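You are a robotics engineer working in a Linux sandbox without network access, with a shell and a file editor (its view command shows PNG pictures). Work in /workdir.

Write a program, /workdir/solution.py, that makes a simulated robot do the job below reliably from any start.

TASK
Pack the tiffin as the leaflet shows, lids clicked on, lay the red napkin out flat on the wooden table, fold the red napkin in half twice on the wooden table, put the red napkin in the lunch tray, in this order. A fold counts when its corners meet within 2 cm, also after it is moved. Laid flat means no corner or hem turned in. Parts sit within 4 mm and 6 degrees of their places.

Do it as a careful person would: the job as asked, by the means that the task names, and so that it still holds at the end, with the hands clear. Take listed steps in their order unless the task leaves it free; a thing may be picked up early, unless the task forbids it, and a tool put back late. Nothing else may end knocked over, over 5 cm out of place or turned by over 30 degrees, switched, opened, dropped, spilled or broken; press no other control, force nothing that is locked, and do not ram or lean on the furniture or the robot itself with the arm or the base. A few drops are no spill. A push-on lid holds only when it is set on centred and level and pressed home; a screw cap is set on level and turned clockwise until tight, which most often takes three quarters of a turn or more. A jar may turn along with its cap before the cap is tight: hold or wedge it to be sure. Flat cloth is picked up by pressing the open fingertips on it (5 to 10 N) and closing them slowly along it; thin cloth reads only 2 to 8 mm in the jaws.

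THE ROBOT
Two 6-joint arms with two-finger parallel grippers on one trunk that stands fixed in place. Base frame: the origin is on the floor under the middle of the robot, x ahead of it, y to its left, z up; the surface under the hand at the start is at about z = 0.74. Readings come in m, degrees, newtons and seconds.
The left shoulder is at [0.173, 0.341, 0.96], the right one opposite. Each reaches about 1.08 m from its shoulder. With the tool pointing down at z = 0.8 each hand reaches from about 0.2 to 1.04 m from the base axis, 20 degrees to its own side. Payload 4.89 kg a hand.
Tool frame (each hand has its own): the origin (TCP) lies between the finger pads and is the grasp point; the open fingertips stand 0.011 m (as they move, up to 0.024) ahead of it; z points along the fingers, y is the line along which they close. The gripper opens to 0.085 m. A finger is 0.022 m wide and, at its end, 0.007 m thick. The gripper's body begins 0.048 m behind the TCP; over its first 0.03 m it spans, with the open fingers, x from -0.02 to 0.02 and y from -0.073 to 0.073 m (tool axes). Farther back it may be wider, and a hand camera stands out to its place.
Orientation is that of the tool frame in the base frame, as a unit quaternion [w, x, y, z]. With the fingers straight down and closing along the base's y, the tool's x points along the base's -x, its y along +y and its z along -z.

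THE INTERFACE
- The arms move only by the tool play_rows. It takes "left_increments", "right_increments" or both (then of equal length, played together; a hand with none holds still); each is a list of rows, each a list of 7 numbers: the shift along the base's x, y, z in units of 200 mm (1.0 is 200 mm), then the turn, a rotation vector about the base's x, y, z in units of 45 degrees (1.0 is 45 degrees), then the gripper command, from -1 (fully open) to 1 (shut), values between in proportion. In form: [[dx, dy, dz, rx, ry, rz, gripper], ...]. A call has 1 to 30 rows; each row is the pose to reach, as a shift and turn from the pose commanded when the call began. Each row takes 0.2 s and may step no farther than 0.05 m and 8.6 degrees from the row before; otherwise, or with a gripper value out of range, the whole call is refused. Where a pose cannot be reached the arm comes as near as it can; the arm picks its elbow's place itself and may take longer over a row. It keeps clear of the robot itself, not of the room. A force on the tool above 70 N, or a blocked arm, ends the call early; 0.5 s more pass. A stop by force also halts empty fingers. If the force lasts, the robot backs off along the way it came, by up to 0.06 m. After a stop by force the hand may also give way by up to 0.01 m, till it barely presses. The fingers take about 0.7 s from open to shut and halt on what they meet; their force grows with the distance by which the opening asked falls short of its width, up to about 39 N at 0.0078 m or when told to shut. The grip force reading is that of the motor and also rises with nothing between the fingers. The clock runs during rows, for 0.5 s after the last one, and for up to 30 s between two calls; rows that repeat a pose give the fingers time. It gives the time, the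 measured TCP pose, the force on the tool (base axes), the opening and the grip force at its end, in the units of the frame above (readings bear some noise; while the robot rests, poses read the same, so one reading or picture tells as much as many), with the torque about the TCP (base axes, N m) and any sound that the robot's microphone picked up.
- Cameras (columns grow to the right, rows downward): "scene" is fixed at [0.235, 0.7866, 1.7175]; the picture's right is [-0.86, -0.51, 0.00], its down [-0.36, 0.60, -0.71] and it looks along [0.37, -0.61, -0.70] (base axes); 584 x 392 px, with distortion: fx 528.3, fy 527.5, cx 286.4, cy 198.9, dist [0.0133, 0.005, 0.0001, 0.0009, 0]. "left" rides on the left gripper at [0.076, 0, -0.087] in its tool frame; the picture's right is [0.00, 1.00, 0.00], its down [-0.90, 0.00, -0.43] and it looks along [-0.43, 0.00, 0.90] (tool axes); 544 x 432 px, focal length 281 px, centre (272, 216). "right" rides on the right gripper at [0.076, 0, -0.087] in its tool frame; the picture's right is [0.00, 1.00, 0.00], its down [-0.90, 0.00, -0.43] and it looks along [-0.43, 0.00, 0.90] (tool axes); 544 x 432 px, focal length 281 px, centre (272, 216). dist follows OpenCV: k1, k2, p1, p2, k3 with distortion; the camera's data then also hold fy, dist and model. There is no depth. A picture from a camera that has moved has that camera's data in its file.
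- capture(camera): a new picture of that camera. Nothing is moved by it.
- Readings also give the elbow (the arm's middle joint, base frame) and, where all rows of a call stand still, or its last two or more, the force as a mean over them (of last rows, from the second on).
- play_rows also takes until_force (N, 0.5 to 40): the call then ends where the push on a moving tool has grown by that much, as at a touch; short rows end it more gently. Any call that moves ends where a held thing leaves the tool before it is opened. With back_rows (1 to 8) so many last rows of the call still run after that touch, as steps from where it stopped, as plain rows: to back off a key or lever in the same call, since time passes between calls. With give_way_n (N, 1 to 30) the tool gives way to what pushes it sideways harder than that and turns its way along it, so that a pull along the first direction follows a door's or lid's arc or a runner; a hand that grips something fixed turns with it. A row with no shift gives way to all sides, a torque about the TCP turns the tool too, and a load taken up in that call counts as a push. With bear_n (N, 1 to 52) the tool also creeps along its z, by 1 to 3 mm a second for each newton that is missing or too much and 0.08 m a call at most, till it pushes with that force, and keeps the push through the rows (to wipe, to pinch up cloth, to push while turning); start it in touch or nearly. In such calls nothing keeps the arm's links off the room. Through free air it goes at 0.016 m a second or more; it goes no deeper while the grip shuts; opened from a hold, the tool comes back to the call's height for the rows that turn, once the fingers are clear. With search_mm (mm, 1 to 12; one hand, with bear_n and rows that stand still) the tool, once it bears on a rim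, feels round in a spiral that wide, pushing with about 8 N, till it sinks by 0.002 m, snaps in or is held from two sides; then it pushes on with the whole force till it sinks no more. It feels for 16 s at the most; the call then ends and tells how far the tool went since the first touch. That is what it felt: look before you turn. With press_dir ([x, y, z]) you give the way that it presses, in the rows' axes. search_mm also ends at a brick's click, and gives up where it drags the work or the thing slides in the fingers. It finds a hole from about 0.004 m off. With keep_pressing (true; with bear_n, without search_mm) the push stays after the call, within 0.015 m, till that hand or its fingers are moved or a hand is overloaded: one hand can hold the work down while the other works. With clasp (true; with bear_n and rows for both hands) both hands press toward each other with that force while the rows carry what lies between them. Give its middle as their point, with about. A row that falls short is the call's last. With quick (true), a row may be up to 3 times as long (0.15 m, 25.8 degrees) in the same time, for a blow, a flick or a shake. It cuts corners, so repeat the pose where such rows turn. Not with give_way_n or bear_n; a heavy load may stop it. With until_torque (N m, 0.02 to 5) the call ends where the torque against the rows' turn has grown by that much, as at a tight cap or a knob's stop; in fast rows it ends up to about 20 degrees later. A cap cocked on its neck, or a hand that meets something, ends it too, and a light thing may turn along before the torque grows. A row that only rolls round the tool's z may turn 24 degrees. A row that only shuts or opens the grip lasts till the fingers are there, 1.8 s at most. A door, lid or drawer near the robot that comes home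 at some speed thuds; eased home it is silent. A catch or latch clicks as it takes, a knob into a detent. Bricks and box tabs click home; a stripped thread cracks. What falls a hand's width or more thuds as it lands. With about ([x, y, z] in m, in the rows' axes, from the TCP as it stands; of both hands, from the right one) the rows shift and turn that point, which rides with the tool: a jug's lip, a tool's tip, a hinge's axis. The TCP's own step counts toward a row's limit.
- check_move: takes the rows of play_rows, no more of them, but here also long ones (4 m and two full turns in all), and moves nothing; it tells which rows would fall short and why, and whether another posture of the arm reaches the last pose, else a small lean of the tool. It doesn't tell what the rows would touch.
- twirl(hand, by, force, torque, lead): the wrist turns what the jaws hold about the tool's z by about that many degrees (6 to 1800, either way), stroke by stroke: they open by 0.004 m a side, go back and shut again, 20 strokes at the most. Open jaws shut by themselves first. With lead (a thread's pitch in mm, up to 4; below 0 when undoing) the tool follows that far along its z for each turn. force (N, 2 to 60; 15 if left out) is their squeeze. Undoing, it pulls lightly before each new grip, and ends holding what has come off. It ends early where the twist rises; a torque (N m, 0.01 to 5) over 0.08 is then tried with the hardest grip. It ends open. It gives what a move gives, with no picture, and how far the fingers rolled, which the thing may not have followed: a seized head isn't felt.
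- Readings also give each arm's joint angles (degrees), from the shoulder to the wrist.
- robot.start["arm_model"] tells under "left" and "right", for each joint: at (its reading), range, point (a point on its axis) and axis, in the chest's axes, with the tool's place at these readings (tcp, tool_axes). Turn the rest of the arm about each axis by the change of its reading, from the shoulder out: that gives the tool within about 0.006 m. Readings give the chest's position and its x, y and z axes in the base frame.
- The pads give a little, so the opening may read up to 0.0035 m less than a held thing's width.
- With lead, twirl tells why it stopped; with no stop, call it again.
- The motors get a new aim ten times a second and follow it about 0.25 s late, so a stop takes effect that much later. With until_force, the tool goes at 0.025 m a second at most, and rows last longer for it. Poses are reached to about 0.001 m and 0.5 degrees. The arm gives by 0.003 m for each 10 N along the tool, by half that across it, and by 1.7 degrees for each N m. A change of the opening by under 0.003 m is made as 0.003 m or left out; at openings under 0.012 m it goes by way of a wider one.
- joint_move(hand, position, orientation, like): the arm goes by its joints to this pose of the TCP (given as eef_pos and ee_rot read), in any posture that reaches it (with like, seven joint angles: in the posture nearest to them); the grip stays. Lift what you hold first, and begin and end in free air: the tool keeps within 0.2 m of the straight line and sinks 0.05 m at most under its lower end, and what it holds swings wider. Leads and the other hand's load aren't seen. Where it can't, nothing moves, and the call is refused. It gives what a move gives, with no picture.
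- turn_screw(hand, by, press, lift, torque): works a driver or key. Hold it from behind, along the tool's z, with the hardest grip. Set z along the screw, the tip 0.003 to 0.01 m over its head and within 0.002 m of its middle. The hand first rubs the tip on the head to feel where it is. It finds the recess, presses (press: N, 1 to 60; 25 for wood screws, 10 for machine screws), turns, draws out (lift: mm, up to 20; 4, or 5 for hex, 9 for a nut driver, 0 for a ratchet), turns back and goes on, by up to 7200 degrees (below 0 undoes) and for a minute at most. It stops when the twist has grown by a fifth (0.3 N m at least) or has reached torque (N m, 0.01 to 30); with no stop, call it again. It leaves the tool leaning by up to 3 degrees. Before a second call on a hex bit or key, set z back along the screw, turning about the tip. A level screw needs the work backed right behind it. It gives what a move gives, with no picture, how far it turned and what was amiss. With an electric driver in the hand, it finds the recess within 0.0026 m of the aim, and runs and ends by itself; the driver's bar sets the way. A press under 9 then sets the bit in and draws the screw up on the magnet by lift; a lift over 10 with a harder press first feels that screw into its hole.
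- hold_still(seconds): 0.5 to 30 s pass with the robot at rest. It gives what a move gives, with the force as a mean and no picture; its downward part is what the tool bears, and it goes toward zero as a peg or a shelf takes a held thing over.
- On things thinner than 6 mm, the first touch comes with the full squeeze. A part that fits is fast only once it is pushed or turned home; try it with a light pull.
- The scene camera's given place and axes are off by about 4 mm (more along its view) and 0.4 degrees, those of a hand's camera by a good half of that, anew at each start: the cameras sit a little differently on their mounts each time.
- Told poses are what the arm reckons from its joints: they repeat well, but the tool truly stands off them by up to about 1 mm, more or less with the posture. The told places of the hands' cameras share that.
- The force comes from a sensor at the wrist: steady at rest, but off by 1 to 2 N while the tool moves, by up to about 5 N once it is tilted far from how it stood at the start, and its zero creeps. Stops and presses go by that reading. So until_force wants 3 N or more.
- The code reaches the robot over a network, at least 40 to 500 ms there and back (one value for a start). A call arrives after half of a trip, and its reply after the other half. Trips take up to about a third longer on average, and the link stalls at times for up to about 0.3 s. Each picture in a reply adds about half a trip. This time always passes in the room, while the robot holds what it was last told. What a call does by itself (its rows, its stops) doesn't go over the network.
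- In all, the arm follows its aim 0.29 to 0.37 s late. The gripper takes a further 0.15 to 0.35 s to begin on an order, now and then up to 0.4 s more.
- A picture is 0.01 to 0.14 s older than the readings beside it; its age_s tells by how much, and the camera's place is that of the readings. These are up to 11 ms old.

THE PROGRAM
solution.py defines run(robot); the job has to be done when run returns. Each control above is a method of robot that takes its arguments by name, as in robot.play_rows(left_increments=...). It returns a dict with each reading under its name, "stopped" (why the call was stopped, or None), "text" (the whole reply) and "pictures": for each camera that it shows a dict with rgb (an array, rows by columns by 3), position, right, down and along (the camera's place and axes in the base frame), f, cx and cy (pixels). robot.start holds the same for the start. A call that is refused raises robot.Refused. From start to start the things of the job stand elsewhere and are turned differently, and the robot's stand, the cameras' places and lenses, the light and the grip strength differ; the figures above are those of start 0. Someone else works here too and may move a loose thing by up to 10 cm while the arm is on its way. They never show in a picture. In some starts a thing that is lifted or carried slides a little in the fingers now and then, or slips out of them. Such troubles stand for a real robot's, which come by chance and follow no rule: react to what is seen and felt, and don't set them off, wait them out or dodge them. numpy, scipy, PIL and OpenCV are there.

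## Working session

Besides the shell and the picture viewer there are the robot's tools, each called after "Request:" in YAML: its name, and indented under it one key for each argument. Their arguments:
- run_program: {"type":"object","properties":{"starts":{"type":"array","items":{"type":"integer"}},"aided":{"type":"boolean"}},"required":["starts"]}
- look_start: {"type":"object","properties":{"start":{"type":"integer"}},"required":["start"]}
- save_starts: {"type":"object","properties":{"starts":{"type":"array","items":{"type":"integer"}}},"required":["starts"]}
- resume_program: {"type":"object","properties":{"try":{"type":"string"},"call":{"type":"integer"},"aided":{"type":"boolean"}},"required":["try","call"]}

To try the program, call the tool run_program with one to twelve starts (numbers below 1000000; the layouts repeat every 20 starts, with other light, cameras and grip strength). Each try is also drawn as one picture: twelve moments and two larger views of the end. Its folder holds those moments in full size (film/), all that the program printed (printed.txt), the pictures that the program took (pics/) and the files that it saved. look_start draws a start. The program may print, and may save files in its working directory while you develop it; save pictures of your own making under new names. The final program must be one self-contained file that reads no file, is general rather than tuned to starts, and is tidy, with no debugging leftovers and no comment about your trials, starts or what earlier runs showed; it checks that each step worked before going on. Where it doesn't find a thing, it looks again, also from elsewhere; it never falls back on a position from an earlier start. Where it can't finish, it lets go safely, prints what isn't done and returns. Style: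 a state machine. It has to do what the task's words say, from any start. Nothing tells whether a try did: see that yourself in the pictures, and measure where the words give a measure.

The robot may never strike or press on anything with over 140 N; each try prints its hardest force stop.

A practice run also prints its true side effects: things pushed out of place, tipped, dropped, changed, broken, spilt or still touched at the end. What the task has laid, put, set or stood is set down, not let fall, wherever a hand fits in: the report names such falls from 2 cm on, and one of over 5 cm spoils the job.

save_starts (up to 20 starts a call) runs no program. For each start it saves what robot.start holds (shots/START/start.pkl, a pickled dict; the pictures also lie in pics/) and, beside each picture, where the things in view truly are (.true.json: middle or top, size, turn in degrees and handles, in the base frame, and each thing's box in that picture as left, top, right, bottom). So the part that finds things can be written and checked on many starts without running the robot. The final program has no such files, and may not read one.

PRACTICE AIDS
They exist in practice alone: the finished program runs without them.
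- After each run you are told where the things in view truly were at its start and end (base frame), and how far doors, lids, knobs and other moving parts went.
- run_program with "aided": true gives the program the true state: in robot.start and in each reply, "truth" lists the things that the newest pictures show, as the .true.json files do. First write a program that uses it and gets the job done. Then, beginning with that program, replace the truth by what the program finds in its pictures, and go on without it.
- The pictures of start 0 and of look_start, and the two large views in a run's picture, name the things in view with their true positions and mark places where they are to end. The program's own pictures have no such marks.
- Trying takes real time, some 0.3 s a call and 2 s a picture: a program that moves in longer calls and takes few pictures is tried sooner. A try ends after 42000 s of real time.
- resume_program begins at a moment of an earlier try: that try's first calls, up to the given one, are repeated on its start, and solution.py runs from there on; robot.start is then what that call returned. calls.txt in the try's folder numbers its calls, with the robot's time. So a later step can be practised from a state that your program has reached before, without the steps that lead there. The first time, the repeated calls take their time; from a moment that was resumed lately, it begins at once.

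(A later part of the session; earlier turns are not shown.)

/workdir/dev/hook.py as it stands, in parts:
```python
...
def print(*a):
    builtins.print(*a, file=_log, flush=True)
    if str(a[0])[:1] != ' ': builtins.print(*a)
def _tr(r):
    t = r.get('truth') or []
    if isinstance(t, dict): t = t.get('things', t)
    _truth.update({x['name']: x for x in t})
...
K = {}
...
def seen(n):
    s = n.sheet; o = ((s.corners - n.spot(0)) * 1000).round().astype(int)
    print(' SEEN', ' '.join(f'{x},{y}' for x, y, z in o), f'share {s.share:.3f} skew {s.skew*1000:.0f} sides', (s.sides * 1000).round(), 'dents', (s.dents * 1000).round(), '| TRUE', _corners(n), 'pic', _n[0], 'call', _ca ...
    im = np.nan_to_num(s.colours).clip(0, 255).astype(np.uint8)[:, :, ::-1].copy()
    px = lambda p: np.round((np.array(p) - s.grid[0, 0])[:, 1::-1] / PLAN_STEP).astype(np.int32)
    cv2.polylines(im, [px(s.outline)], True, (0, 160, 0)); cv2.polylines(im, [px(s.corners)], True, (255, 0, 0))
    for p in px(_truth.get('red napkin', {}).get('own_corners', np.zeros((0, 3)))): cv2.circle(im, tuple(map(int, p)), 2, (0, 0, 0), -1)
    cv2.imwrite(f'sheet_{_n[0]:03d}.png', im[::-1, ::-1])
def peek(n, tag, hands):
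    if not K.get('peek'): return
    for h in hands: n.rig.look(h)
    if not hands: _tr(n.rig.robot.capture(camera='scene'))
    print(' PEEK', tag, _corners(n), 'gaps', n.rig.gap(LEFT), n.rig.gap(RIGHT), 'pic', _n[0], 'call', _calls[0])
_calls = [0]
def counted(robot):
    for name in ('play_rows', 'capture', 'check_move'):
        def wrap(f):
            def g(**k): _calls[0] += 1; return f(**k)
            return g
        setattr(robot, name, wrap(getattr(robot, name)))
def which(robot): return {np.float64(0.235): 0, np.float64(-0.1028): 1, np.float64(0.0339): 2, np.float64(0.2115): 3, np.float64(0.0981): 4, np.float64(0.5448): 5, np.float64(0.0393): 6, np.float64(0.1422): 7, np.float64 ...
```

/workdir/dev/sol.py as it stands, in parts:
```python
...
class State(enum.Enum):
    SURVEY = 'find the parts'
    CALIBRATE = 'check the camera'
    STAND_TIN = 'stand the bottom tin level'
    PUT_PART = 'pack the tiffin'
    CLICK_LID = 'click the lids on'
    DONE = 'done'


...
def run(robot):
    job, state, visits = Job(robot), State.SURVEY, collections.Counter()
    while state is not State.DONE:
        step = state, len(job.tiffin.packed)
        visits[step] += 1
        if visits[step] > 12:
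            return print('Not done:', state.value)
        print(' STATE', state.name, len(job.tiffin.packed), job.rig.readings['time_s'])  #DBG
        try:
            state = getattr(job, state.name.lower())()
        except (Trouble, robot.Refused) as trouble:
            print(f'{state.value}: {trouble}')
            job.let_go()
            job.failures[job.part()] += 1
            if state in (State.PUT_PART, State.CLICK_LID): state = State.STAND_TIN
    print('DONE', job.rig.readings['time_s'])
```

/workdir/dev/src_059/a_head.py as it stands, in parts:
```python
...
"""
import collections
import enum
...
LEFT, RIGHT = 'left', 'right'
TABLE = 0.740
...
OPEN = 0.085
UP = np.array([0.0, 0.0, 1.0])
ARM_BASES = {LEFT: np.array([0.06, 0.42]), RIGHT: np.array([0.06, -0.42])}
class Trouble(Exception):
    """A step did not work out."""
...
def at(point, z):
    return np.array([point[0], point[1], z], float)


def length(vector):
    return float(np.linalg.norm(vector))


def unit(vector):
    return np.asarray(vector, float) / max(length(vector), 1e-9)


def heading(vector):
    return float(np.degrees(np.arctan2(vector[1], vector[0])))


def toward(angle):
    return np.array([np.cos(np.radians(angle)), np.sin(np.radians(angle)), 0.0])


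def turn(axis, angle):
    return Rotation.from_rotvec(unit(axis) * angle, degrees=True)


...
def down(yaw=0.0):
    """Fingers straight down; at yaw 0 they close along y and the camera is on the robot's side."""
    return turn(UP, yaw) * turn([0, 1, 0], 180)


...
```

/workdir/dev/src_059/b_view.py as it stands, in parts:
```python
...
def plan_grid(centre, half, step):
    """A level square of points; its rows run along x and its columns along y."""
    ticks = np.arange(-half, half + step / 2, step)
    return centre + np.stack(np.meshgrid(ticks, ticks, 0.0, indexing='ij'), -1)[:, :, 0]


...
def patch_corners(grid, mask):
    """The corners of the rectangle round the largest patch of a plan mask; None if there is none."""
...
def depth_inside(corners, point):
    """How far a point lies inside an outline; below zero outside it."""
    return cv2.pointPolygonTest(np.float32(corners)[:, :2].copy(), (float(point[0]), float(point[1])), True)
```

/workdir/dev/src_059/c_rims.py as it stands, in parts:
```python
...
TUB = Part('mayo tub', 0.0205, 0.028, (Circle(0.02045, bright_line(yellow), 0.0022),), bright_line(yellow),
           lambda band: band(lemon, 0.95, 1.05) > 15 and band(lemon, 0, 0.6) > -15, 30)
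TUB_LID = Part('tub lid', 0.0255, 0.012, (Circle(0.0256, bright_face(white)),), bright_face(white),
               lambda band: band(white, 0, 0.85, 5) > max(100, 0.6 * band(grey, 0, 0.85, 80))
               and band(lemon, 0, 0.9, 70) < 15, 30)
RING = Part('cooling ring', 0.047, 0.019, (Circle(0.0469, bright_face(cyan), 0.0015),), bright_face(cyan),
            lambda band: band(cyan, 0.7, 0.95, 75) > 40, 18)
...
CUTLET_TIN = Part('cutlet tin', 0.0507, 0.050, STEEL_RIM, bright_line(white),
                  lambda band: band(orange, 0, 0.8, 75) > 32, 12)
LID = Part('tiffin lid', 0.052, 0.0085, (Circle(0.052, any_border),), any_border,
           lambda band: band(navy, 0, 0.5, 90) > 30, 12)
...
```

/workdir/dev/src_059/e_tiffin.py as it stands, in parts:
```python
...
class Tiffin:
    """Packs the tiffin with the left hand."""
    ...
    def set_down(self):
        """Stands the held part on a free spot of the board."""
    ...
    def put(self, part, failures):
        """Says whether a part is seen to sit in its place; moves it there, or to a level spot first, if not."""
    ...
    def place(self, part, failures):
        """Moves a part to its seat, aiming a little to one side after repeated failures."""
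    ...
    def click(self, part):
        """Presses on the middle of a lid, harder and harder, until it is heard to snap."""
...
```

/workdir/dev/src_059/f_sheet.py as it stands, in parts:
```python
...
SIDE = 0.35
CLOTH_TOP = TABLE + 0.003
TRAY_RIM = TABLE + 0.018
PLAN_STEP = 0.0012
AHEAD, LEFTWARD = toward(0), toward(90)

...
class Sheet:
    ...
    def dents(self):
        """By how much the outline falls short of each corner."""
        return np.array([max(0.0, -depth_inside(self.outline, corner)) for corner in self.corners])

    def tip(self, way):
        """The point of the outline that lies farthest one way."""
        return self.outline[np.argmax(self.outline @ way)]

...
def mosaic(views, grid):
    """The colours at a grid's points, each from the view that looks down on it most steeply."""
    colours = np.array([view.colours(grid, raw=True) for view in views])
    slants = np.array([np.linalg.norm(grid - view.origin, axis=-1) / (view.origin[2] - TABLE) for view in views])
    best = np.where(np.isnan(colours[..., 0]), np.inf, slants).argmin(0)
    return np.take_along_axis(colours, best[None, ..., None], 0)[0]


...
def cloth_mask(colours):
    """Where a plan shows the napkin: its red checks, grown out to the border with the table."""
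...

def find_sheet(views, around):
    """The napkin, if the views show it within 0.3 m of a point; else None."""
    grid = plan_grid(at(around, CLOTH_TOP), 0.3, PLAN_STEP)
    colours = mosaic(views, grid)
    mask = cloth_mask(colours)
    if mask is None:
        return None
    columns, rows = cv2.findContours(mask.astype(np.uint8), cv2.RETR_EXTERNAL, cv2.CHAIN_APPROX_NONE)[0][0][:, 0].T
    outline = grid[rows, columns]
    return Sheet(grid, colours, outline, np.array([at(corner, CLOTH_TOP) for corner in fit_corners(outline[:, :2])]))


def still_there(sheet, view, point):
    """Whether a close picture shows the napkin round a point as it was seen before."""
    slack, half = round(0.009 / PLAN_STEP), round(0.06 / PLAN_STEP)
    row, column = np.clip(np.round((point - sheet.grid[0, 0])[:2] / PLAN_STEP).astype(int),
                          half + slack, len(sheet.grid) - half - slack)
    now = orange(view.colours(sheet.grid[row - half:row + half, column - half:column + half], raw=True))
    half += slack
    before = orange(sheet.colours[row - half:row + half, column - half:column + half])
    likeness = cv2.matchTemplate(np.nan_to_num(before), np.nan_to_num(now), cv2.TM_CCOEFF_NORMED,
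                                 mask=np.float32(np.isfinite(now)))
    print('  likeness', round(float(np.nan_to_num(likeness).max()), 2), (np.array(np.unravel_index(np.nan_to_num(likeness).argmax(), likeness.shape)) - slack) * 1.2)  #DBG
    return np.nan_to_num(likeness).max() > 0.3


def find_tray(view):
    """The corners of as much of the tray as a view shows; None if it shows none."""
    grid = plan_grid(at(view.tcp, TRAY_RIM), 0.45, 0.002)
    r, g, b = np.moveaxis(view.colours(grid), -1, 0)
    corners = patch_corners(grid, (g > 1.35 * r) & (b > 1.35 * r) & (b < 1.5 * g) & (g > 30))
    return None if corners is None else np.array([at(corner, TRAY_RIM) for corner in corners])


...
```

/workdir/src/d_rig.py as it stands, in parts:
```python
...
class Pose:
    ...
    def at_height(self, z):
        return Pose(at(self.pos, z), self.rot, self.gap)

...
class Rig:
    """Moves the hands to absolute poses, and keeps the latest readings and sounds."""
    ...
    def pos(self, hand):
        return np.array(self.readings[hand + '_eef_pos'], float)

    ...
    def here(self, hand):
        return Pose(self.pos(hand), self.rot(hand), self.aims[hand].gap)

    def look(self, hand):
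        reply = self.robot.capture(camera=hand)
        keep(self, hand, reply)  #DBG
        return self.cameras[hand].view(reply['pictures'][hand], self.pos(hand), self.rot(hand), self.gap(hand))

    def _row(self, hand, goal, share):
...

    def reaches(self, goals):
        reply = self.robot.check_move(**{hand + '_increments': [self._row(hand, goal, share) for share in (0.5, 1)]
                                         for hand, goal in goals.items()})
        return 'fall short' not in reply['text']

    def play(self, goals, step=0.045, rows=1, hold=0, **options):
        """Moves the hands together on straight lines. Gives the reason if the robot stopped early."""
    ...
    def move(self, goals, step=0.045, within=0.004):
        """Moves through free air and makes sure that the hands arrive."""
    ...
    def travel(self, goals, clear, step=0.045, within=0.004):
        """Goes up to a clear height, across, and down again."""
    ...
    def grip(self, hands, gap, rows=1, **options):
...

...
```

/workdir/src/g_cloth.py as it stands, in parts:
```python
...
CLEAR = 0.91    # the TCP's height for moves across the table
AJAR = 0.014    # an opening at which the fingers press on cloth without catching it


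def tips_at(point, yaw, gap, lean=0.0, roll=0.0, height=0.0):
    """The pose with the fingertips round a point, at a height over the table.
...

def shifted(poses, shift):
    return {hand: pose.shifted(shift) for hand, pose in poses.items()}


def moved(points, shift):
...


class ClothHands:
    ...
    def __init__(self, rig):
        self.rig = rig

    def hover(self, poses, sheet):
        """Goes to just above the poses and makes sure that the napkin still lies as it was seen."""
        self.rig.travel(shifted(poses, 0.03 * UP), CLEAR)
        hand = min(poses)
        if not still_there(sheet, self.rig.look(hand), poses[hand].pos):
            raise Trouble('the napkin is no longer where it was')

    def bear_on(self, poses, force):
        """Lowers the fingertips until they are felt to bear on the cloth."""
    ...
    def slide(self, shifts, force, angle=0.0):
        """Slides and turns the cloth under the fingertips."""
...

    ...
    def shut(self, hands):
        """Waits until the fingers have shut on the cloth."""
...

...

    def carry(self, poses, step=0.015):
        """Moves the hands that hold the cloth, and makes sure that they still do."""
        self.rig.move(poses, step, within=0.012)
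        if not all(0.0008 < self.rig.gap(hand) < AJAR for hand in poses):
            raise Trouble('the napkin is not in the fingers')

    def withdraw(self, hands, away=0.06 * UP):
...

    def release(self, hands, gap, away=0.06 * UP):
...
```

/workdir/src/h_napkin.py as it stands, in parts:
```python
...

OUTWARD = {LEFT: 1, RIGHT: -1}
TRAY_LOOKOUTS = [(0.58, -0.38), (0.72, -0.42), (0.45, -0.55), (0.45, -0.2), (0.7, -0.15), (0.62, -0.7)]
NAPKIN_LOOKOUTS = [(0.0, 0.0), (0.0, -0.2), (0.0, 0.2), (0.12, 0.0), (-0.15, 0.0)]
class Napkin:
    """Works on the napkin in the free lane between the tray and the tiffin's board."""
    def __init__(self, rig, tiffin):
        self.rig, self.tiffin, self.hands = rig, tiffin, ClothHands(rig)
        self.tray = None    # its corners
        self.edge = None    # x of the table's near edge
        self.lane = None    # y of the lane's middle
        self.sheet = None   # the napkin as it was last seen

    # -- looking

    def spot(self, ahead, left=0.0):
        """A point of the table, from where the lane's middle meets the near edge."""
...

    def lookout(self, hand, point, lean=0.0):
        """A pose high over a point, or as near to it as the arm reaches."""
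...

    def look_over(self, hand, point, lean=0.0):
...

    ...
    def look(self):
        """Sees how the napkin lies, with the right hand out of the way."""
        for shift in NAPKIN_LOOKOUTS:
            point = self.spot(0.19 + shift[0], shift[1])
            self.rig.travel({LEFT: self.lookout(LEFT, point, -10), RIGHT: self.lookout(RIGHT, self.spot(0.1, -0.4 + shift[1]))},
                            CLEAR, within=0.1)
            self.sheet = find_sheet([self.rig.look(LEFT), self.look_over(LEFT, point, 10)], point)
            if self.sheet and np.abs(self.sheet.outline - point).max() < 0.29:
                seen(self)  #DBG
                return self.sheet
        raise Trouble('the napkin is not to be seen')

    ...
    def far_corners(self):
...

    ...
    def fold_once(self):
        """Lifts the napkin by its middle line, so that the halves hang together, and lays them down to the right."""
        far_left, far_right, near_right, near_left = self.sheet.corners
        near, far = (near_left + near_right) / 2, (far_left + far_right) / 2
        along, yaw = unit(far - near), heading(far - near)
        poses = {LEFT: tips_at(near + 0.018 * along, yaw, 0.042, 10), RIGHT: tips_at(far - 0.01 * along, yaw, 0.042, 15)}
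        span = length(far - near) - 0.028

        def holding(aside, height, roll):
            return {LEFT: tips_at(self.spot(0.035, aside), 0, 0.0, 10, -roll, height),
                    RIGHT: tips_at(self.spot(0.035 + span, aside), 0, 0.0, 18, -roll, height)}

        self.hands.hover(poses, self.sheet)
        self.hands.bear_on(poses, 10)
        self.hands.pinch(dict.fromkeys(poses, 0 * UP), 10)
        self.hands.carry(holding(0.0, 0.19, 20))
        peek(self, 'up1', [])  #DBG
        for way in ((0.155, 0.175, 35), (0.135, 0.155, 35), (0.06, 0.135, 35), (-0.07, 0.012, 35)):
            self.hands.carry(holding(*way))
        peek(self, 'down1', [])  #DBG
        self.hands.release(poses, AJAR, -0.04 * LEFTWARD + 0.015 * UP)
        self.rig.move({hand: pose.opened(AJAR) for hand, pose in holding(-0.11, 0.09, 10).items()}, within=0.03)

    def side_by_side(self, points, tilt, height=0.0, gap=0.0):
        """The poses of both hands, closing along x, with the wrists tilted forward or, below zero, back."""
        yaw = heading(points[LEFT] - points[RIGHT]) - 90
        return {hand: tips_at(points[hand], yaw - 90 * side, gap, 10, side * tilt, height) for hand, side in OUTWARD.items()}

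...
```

View /workdir/v/a.png

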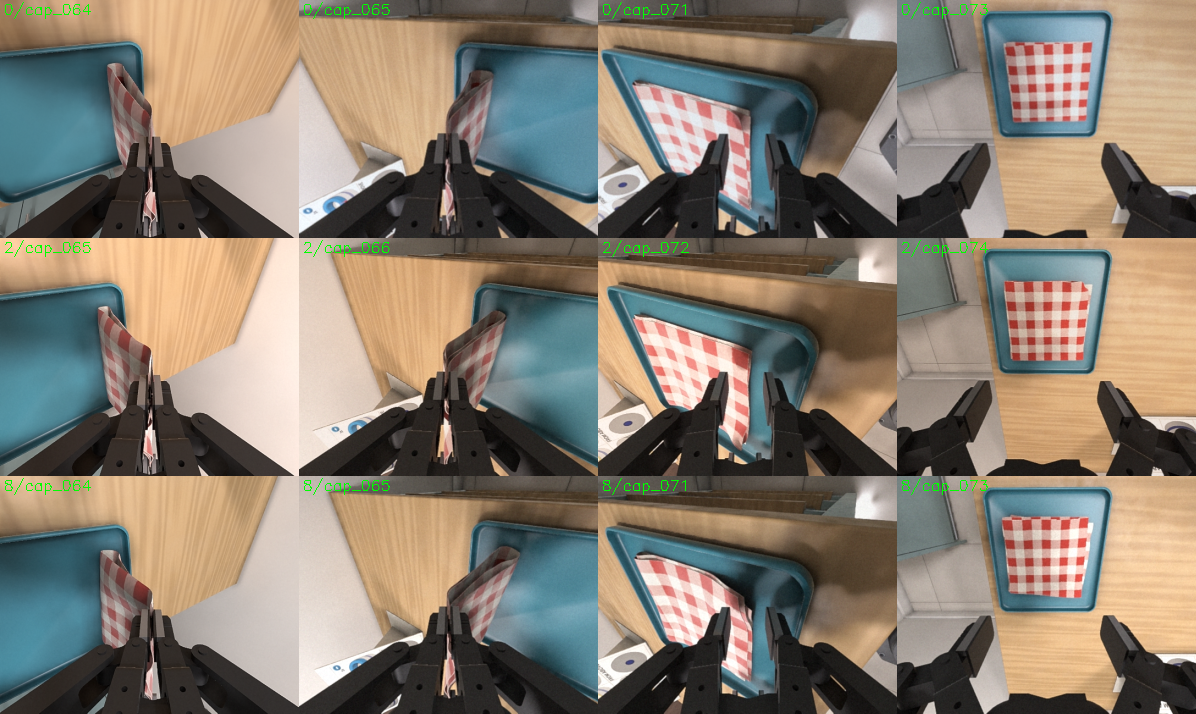

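```bash
cd /workdir && python3 - <<'EOF'
import re
p='src/f_sheet.py'; s=open(p).read()
s=s.replace('''    def tip(self, way):''','''    def measures(self, long, wide, leeway):
        """Whether it fills a rectangle of about this size."""
        misses = min(np.abs(self.sides - np.roll([long, wide] * 2, shift)).max() for shift in (0, 1))
        return misses < leeway and abs(self.share * SIDE ** 2 - long * wide) < 0.4 * leeway * (long + wide)

    def tip(self, way):''')
s=s.replace('''def find_sheet(views, around):
    """The napkin, if the views show it within 0.3 m of a point; else None."""
    grid = plan_grid(at(around, CLOTH_TOP), 0.3, PLAN_STEP)
    colours = mosaic(views, grid)
    mask = cloth_mask(colours)
''','''def find_sheet(views, around, edge):
    """As much of the napkin as lies beyond the table's edge and within 0.3 m of a point; None if there is none."""
    grid = plan_grid(around, 0.3, PLAN_STEP)
    colours = mosaic(views, grid)
    mask = cloth_mask(np.where(grid[..., :1] > edge, colours, np.nan))
''')
s=s.replace("max() > 0.3\n","max() > 0.6\n")
s=s.replace('''def find_tray(view):
    """The corners of as much of the tray as a view shows; None if it shows none."""
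    grid = plan_grid(at(view.tcp, TRAY_RIM), 0.45, 0.002)
    r, g, b = np.moveaxis(view.colours(grid), -1, 0)
    corners = patch_corners(grid, (g > 1.35 * r) & (b > 1.35 * r) & (b < 1.5 * g) & (g > 30))
    return None if corners is None else np.array([at(corner, TRAY_RIM) for corner in corners])
''','''def teal(colours):
    r, g, b = np.moveaxis(colours, -1, 0)
    return (g > 1.35 * r) & (b > 1.35 * r) & (b < 1.5 * g) & (g > 30)


def find_tray(view):
    """The corners of as much of the tray as a view shows; None if it shows none."""
    grid = plan_grid(at(view.tcp, TRAY_RIM), 0.45, 0.002)
    corners = patch_corners(grid, teal(view.colours(grid)))
    return None if corners is None else np.array([at(corner, TRAY_RIM) for corner in corners])


def tray_shift(views, corners):
    """How far the tray has moved from these corners, by views in which it is partly hidden."""
    step, reach = 0.003, 40
    grid = plan_grid(corners.mean(0), 0.3, step)
    plans = [view.colours(grid) for view in views]
    votes = sum(teal(plan) - 0.2 * np.isfinite(plan[..., 0]) for plan in plans)
    shape = [[depth_inside(corners, point) > 0 for point in row] for row in grid[reach:-reach, reach:-reach]]
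    scores = cv2.matchTemplate(np.float32(votes), np.float32(shape), cv2.TM_CCORR)
    return at(np.argwhere(scores > scores.max() - 1).mean(0) - reach, 0) * step
''')
open(p,'w').write(s)

p='src/g_cloth.py'; s=open(p).read()
s=s.replace('''def shifted(poses, shift):''','''def side_by_side(points, tilt, height=0.0, gap=0.0, lean=12.0):
    """The poses of both hands on a hem that runs from right to left, with the cameras outside.

    The wrists tilt away from the robot or, below zero, toward it. The left one also leans outward.
    """
    yaw = heading(points[LEFT] - points[RIGHT])
    return {LEFT: tips_at(points[LEFT], yaw - 180, gap, lean, tilt, height),
            RIGHT: tips_at(points[RIGHT], yaw, gap, -3, -tilt, height + 0.001)}


def shifted(poses, shift):''')
s=s.replace('''AJAR = 0.014    # an opening at which the fingers press on cloth without catching it
''','''AJAR = 0.014    # an opening at which the fingers press on cloth without catching it
OUTWARD = {LEFT: 1, RIGHT: -1}
''')
s=s.replace('''        self.rig = rig

    def hover''','''        self.rig = rig
        self.doubted = None     # where the napkin lay when it last seemed to have moved

    def hover''')
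s=s.replace('''        hand = min(poses)
        if not still_there(sheet, self.rig.look(hand), poses[hand].pos):
            raise''','''        if self.doubted is not None and length(sheet.centre - self.doubted) < 0.004:
            return
        hand = min(poses)
        if not still_there(sheet, self.rig.look(hand), poses[hand].pos):
            self.doubted = sheet.centre
            raise''')
s=s.replace('''    def carry(self, poses, step=0.015):
        """Moves the hands that hold the cloth, and makes sure that they still do."""
        self.rig.move(poses, step, within=0.012)
        if not all(0.0008 < self.rig.gap(hand) < AJAR for hand in poses):
''','''    def holds(self, hand):
        return self.rig.aims[hand].gap == 0 and 0.0008 < self.rig.gap(hand) < AJAR

    def carry(self, poses, step=0.015):
        """Moves the hands that hold the cloth, and makes sure that they still do."""
        self.rig.move(poses, step, within=0.012)
        if not all(map(self.holds, poses)):
''')
open(p,'w').write(s)

p='src/d_rig.py'; s=open(p).read()
s=s.replace('''    def reaches(self, goals):
        reply = self.robot.check_move(**{hand + '_increments': [self._row(hand, goal, share) for share in (0.5, 1)]
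                                         for hand, goal in goals.items()})
        return 'fall short' not in reply['text']
''','''    def first_in_reach(self, choices, goals_for):
        """The first choice whose goals the arms can reach from where they are."""
        for choice in choices:
            rows = {hand + '_increments': [self._row(hand, goal, share) for share in (0.5, 1)]
                    for hand, goal in goals_for(choice).items()}
            if 'fall short' not in self.robot.check_move(**rows)['text']:
                print(' PEEK choice', choice)  #DBG
                return choice
        raise Trouble('the place is out of reach')
''')
open(p,'w').write(s)

p='src/h_napkin.py'; s=open(p).read()
s=s.replace("OUTWARD = {LEFT: 1, RIGHT: -1}\n","OVERHANG = 0.018    # so much cloth stands out over the table's edge without drooping\n")
s=s.replace('''        self.sheet = None   # the napkin as it was last seen
''','''        self.sheet = None   # the napkin as it was last seen
        self.folds = 0
        self.facing = 0.0   # the heading of the side opposite the second fold
        self.drawn = None   # x of the far side, once the near side is drawn over the table's edge
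''')
s=s.replace("self.look_over(LEFT, point, 10)], point)","self.look_over(LEFT, point, 10)], point, self.edge)")
s=s.replace("self.spot(0.035, aside)","self.spot(0.042, aside)").replace("self.spot(0.035 + span, aside)","self.spot(0.042 + span, aside)")
s=s.replace('''        peek(self, 'down1', [])  #DBG
''','''        peek(self, 'down1', [])  #DBG
        self.folds = 1
''')
s=s[:s.index('    def side_by_side')]+'''    def holds_on(self, end):
        """A point for each hand on the napkin's far or near side, a little in from the corners."""
        left, right = self.sheet.corners[[0, 1] if end is AHEAD else [3, 2]]
        inward = unit(right - left)
        return {LEFT: left + 0.02 * inward, RIGHT: left + max(length(right - left) - 0.02, 0.148) * inward}

    def pull(self, end, goals):
        """Drags the folded napkin by its far or near side."""
        holds = self.holds_on(end)
        poses = side_by_side(moved(holds, -0.045 * end), -12 * (end is AHEAD), gap=AJAR, lean=10)
        self.hands.hover(poses, self.sheet)
        self.hands.bear_on(poses, 5)
        self.hands.slide({hand: goals[hand] - holds[hand] for hand in holds}, 5)
        self.hands.withdraw(poses, 0.03 * UP)

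    def draw_to_edge(self):
        """Draws the folded napkin's near side over the table's edge, or first into the lane and clear of the edge."""
        near, far = self.holds_on(BACK), self.holds_on(AHEAD)
        astray = max(abs((holds[LEFT] + holds[RIGHT])[1] / 2 - self.lane) for holds in (near, far))
        if astray > 0.035 or min(point[0] for point in near.values()) < self.edge + 0.004:
            half = length(far[LEFT] - far[RIGHT]) / 2
            self.pull(AHEAD, {hand: self.spot(0.04 + SIDE / self.folds, side * half) for hand, side in OUTWARD.items()})
        else:
            self.pull(BACK, {hand: at([self.edge - OVERHANG, point[1]], CLOTH_TOP) for hand, point in near.items()})
            self.drawn = self.edge - OVERHANG + np.mean([far[hand][0] - near[hand][0] for hand in near])

    def overhangs(self):
        """Whether the napkin has just been drawn over the edge, and is seen to have gone as far as it should."""
        drawn, self.drawn = self.drawn, None
        if drawn: print(' PEEK drawn', round((self.sheet.corners[:2, 0].mean() - drawn) * 1000, 1))  #DBG
        return drawn is not None and abs(self.sheet.corners[:2, 0].mean() - drawn) < 0.007

    def take_overhang(self, lean=12.0):
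        """Slips a finger of each hand under the overhanging hems, and takes all the layers by their faces."""
        points = {hand: at([self.edge, point[1]], CLOTH_TOP) for hand, point in self.holds_on(BACK).items()}

        def lower_tips_at(ahead, height, upper_height, tilt):
            gap = min((upper_height - height) / np.sin(np.radians(-tilt)), OPEN)
            to_middle = turn(LEFTWARD, tilt).apply(gap / 2 * AHEAD)
            return side_by_side(moved(points, ahead * AHEAD + to_middle), tilt, height + to_middle[2], gap, lean)

        self.hands.hover(side_by_side(moved(points, 0.01 * AHEAD), -15, 0.02, 0.05, lean), self.sheet)
        way = [(-0.024, 0.012, 0.05), (-0.021, -0.024, 0.014), (-0.005, -0.026, 0.012), (-0.007, -0.012, 0.016),
               (-0.002, 0.006, 0.02), (0.001, 0.008, 0.008)]
        tilt = self.rig.first_in_reach(range(-39, -20, 3), lambda tilt: lower_tips_at(*way[1], tilt - 2))
        for stop in way:
            self.rig.move(lower_tips_at(*stop, tilt), 0.012 if stop in way[:2] else 0.004)
            if stop == way[2]: peek(self, 'under', points)  #DBG
        self.hands.shut(points)
        peek(self, 'shut', points)  #DBG
        return points, tilt

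    def drop_hem(self, points, outward, tilt, height, lean=12.0):
        """Opens the fingers and draws them out from under the hem."""
        for way, rise in ((0.008, 0.003), (0.032, 0.004), (0.034, 0.05)):
            self.rig.move(side_by_side(moved(points, way * outward), tilt, height + rise, 0.03, lean), 0.005, within=0.03)
            if way == 0.032: peek(self, 'off', points)  #DBG

    def fold_twice(self):
        """Carries the near end of the halved napkin over to its far end."""
        far = self.holds_on(AHEAD)
        starts, _ = self.take_overhang()
        across = unit(far[RIGHT] - far[LEFT])
        along = np.cross(UP, across)
        end = far[LEFT] - (OVERHANG + 0.003) * along
        ends = {LEFT: end, RIGHT: end + length(starts[LEFT] - starts[RIGHT]) * across}

        def between(share, tilt, height):
            return side_by_side({hand: starts[hand] + share * (ends[hand] - starts[hand]) for hand in starts}, tilt, height)

        for way in ((0.08, -27, 0.05), (0.3, -15, 0.11), (0.55, -5, 0.125)):
            self.hands.carry(between(*way))
            if way[0] == 0.08: peek(self, 'lift2', starts)  #DBG
        tilt = self.rig.first_in_reach(range(15, -25, -5), lambda tilt: between(1.1, tilt, 0.06))
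        self.hands.carry(between(0.85, tilt, 0.075))
        self.hands.carry(between(1.0, tilt, 0.014), 0.01)
        self.folds, self.facing = 2, heading(along)
        self.drop_hem(ends, along, tilt, 0.014)

    # -- putting it in the tray

    def turn_left(self):
        """The turn that would make the folded napkin's hems face the robot."""
        square = heading(self.sheet.corners[0] - self.sheet.corners[1])
        self.facing += (square - self.facing + 45) % 90 - 45
        return -180 - self.facing

    def turn_round(self):
        """Slides the folded napkin round under one hand."""
        angle = self.turn_left()
        poses = {RIGHT: tips_at(self.sheet.centre, -angle / 2, 0.08)}
        self.rig.travel({LEFT: self.lookout(LEFT, self.spot(0.1, 0.35))}, CLEAR, within=0.1)
        self.hands.hover(poses, self.sheet)
        self.hands.bear_on(poses, 6)
        self.hands.slide({RIGHT: self.spot(0.135) - self.sheet.centre}, 6)
        for _ in range(2):
            self.hands.slide({RIGHT: 0 * UP}, 6, angle / 2)
            self.facing += angle / 2
        self.hands.release(poses, 0.08)

    def put_in_tray(self):
        """Lifts the folded napkin by its hems, stands its fold in the tray and lays it down from there."""
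        lean = np.interp(length(self.tray.mean(0)[:2] - ARM_BASES[LEFT]), [1.0, 1.08], [12, 30])
        starts, tilt = self.take_overhang(lean)
        along = toward((heading(self.tray[1] - self.tray[0]) + 45) % 90 - 45)
        across = np.cross(UP, along) * length(starts[LEFT] - starts[RIGHT]) / 2

        def in_tray(ahead):
            return {hand: self.tray.mean(0) + ahead * along + side * across for hand, side in OUTWARD.items()}

        def holding(ahead, tilt, height):
            return side_by_side(in_tray(ahead), tilt, height, lean=lean)

        for ahead, height in ((0.03, 0.07), (0.13, 0.195)):
            self.hands.carry(side_by_side(moved(starts, ahead * AHEAD), tilt, height, lean=lean))
            if ahead == 0.03: peek(self, 'lift3', starts)  #DBG
        for _ in range(3):
            choices = itertools.product((0.08, 0.06, 0.04, 0.02), (-25, -35, -45, -55))
            ahead, tilt = self.rig.first_in_reach(choices, lambda choice: holding(*choice, 0.195))
            self.hands.carry(holding(ahead, tilt, 0.195))
            shift = tray_shift([self.rig.look(hand) for hand in starts], self.tray)
            print(' PEEK trayshift', shift * 1000)  #DBG
            if length(shift) < 0.012:
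                break
            self.tray = self.tray + shift
        self.hands.carry(holding(ahead, tilt, 0.155))
        last_tilt = self.rig.first_in_reach(range(-35, 5, 5), lambda tilt: holding(-0.085, tilt, 0.018))
        self.hands.carry(holding(ahead - 0.085, (tilt + last_tilt) / 2, 0.1))
        self.hands.carry(holding(-0.057, last_tilt, 0.018), 0.01)
        self.drop_hem(in_tray(-0.057), -along, last_tilt, 0.018, lean)
        self.hands.withdraw(starts, 0.1 * UP + 0.04 * AHEAD)

    def lies_in_tray(self):
        """Whether the napkin is seen to lie folded inside the tray."""
        self.rig.travel({LEFT: self.lookout(LEFT, self.spot(0.1, 0.2))}, CLEAR, within=0.1)
        view = self.look_over(RIGHT, self.tray.mean(0))
        self.sheet = find_sheet([view], at(self.tray.mean(0), CLOTH_TOP + 0.006), self.edge)
        if self.sheet: seen(self)  #DBG
        return bool(self.sheet and self.sheet.measures(SIDE / 2, SIDE / 2, 0.03)
                    and min(depth_inside(self.tray, corner) for corner in self.sheet.corners) > 0)

    def let_go(self):
        """Lowers onto the table whatever the hands still hold of the napkin, and draws them clear."""
        rig = self.rig
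        holders = [hand for hand in OUTWARD if self.hands.holds(hand)]
        if holders:
            nearest = min(rig.pos(hand)[0] for hand in holders)
            if nearest < self.edge + 0.03:
                rig.play({hand: rig.here(hand).shifted((self.edge + 0.05 - nearest) * AHEAD + 0.02 * UP) for hand in OUTWARD}, 0.015)
            rig.play({hand: rig.here(hand).at_height(TABLE + 0.05) for hand in holders}, 0.015)
        rig.grip(OUTWARD, 0.03, rows=3)
        rig.play({hand: rig.here(hand).at_height(max(rig.pos(hand)[2], CLEAR)) for hand in OUTWARD}, 0.015)


'''
open(p,'w').write(s)
p='src/f_sheet.py'; s=open(p).read()
s=s.replace("AHEAD, LEFTWARD = toward(0), toward(90)","AHEAD, LEFTWARD, BACK = toward(0), toward(90), toward(180)")
open(p,'w').write(s)
EOF
cat > src/z_run.py <<'EOF'
# ---------------------------------------------------------------- the state machine

class State(enum.Enum):
    SURVEY = 'finding the parts'
    CALIBRATE = 'checking the camera'
    STAND_TIN = 'standing the bottom tin level'
    PUT_PART = 'putting a part in the tiffin'
    CLICK_LID = 'clicking a lid on'
    FIND_TRAY = 'finding the tray'
    INSPECT = 'looking at the napkin'
    SPREAD = 'spreading the napkin'
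    SHAKE_OUT = 'laying the napkin out'
    SQUARE_UP = 'smoothing the napkin'
    FOLD_ONCE = 'making the first fold'
    DRAW_TO_EDGE = 'drawing the napkin to the edge'
    FOLD_TWICE = 'making the second fold'
    TURN_ROUND = 'turning the napkin'
    PUT_IN_TRAY = 'putting the napkin in the tray'
    CHECK_TRAY = 'looking into the tray'
    DONE = 'done'


class Job:
    """One method for each state: it does that step and names the next state.

    The tiffin's states check their own work; those of the napkin leave that to INSPECT and CHECK_TRAY.
    """
    PACKING_ORDER = (TUB, TUB_LID, RING, CUTLET_TIN, LID)
    GOALS = ('pack the tiffin', 'lay the napkin out flat', 'fold it once', 'fold it twice', 'put it in the tray')

    def __init__(self, robot):
        self.rig = Rig(robot)
        self.tiffin = Tiffin(self.rig)
        self.napkin = Napkin(self.rig, self.tiffin)
        self.failures = collections.Counter()
        self.laid_flat = False

    def packed(self):
        return LID in self.tiffin.packed

    def part(self):
        return self.PACKING_ORDER[len(self.tiffin.packed)]

    def part_done(self):
        self.tiffin.packed.append(self.part())
        return State.FIND_TRAY if self.packed() else State.PUT_PART

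    def not_done(self):
        return self.GOALS[self.packed() + self.laid_flat + self.napkin.folds:]

    # -- the tiffin's states

    def survey(self):
        self.rig.move({RIGHT: Pose(np.array([0.5, -0.35, 1.05]), down(), OPEN)})
        self.tiffin.survey()
        return State.CALIBRATE

    def calibrate(self):
        self.tiffin.calibrate()
        return State.STAND_TIN

    def stand_tin(self):
        return State.PUT_PART if self.tiffin.stand_tin() else State.STAND_TIN

    def put_part(self):
        if not self.tiffin.put(self.part(), self.failures[self.part()]):
            return State.PUT_PART
        return State.CLICK_LID if self.part() in (TUB_LID, LID) else self.part_done()

    def click_lid(self):
        if self.tiffin.click(self.part()):
            return self.part_done()
        self.tiffin.place(self.part(), self.failures[self.part()])
        return State.PUT_PART

    # -- the napkin's states

    def find_tray(self):
        self.napkin.survey()
        return State.INSPECT

    def inspect(self):
        napkin = self.napkin
        sheet = napkin.look()
        overhangs = napkin.overhangs()
        hidden = OVERHANG * (sheet.tip(BACK)[0] < napkin.edge + 0.004)
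        if napkin.folds == 2 and sheet.measures(SIDE / 2 - hidden, SIDE / 2, 0.03):
            if overhangs:
                return State.PUT_IN_TRAY
            return State.TURN_ROUND if abs(napkin.turn_left()) > 15 else State.DRAW_TO_EDGE
        if napkin.folds and sheet.measures(SIDE - hidden, SIDE / 2, 0.03):
            napkin.folds = 1
            return State.FOLD_TWICE if overhangs else State.DRAW_TO_EDGE
        smoothed = self.laid_flat and not napkin.folds
        napkin.folds = 0
        self.laid_flat = bool(sheet.measures(SIDE, SIDE, 0.018) and sheet.dents.max() < 0.012)
        if self.laid_flat:
            return State.SQUARE_UP if abs(sheet.skew) > (0.01 if smoothed else 0.004) else State.FOLD_ONCE
        far = napkin.far_corners()
        return State.SHAKE_OUT if length(far[LEFT] - far[RIGHT]) > 0.8 * SIDE else State.SPREAD

    def spread(self):
        self.napkin.spread()
        return State.INSPECT

    def shake_out(self):
        self.napkin.shake_out()
        return State.INSPECT

    def square_up(self):
        self.napkin.square_up()
        return State.INSPECT

    def fold_once(self):
        self.napkin.fold_once()
        return State.INSPECT

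    def draw_to_edge(self):
        self.napkin.draw_to_edge()
        return State.INSPECT

    def fold_twice(self):
        self.napkin.fold_twice()
        return State.INSPECT

    def turn_round(self):
        self.napkin.turn_round()
        return State.INSPECT

    def put_in_tray(self):
        self.napkin.put_in_tray()
        return State.CHECK_TRAY

    def check_tray(self):
        return State.DONE if self.napkin.lies_in_tray() else State.INSPECT

    # -- after trouble

    def let_go(self):
        if self.packed():
            return self.napkin.let_go()
        if self.tiffin.held:
            self.tiffin.set_down()
        self.rig.play({LEFT: self.rig.here(LEFT).shifted(0.05 * UP)}, step=0.01)

    def after_trouble(self, state):
        """The state to go on from."""
        if state in (State.SURVEY, State.CALIBRATE, State.FIND_TRAY, State.CHECK_TRAY):
            return state
        if self.packed():
            return State.INSPECT
        self.failures[self.part()] += 1
        return State.STAND_TIN


def run(robot):
    job, state, visits = Job(robot), State.SURVEY, collections.Counter()
    state = begin(job, robot)  #DBG
    while state is not State.DONE:
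        step = state, len(job.tiffin.packed)
        visits[step] += 1
        if visits[step] > (60 if state is State.INSPECT else 12):
            print('Not done:', ', '.join(job.not_done()))
            return
        if stop_here(job, state, visits[step]): return  #DBG
        try:
            state = getattr(job, state.name.lower())()
        except (Trouble, robot.Refused) as trouble:
            print(f'While {state.value}: {trouble}')
            with contextlib.suppress(Trouble, robot.Refused):
                job.let_go()
            state = job.after_trouble(state)
EOF
sed -i 's/^import collections/import collections\nimport contextlib/' src/a_head.py
cat >> dev/hook.py <<'EOF'
def begin(job, robot):
    counted(robot); _tr(robot.start); setup(which(robot))
    if not K.get('napkin_only'): return State.SURVEY
    job.survey(); job.calibrate()
    while not job.tiffin.stand_tin(): pass
    job.tiffin.packed = [LID]
    return State.FIND_TRAY
def stop_here(job, state, visits):
    print(' STATE', state.name, len(job.tiffin.packed), job.rig.readings['time_s'], 'call', _calls[0])
    if state is State.FIND_TRAY: print(' MOUNT', job.rig.cameras[LEFT].mount.round(5).tolist())
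    if visits > K.get('limit', {}).get(state.name, 99): print('STOPPED', state.name); return True
EOF
cat > dev/x.py <<'EOF'
def setup(i):
    K.update(peek=1, limit=dict(SPREAD=2, SHAKE_OUT=3, DRAW_TO_EDGE=6, SQUARE_UP=3, FOLD_ONCE=2))
EOF
dev/build.sh dev/x.py
```

```text
1755 solution.py
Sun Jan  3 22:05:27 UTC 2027
```

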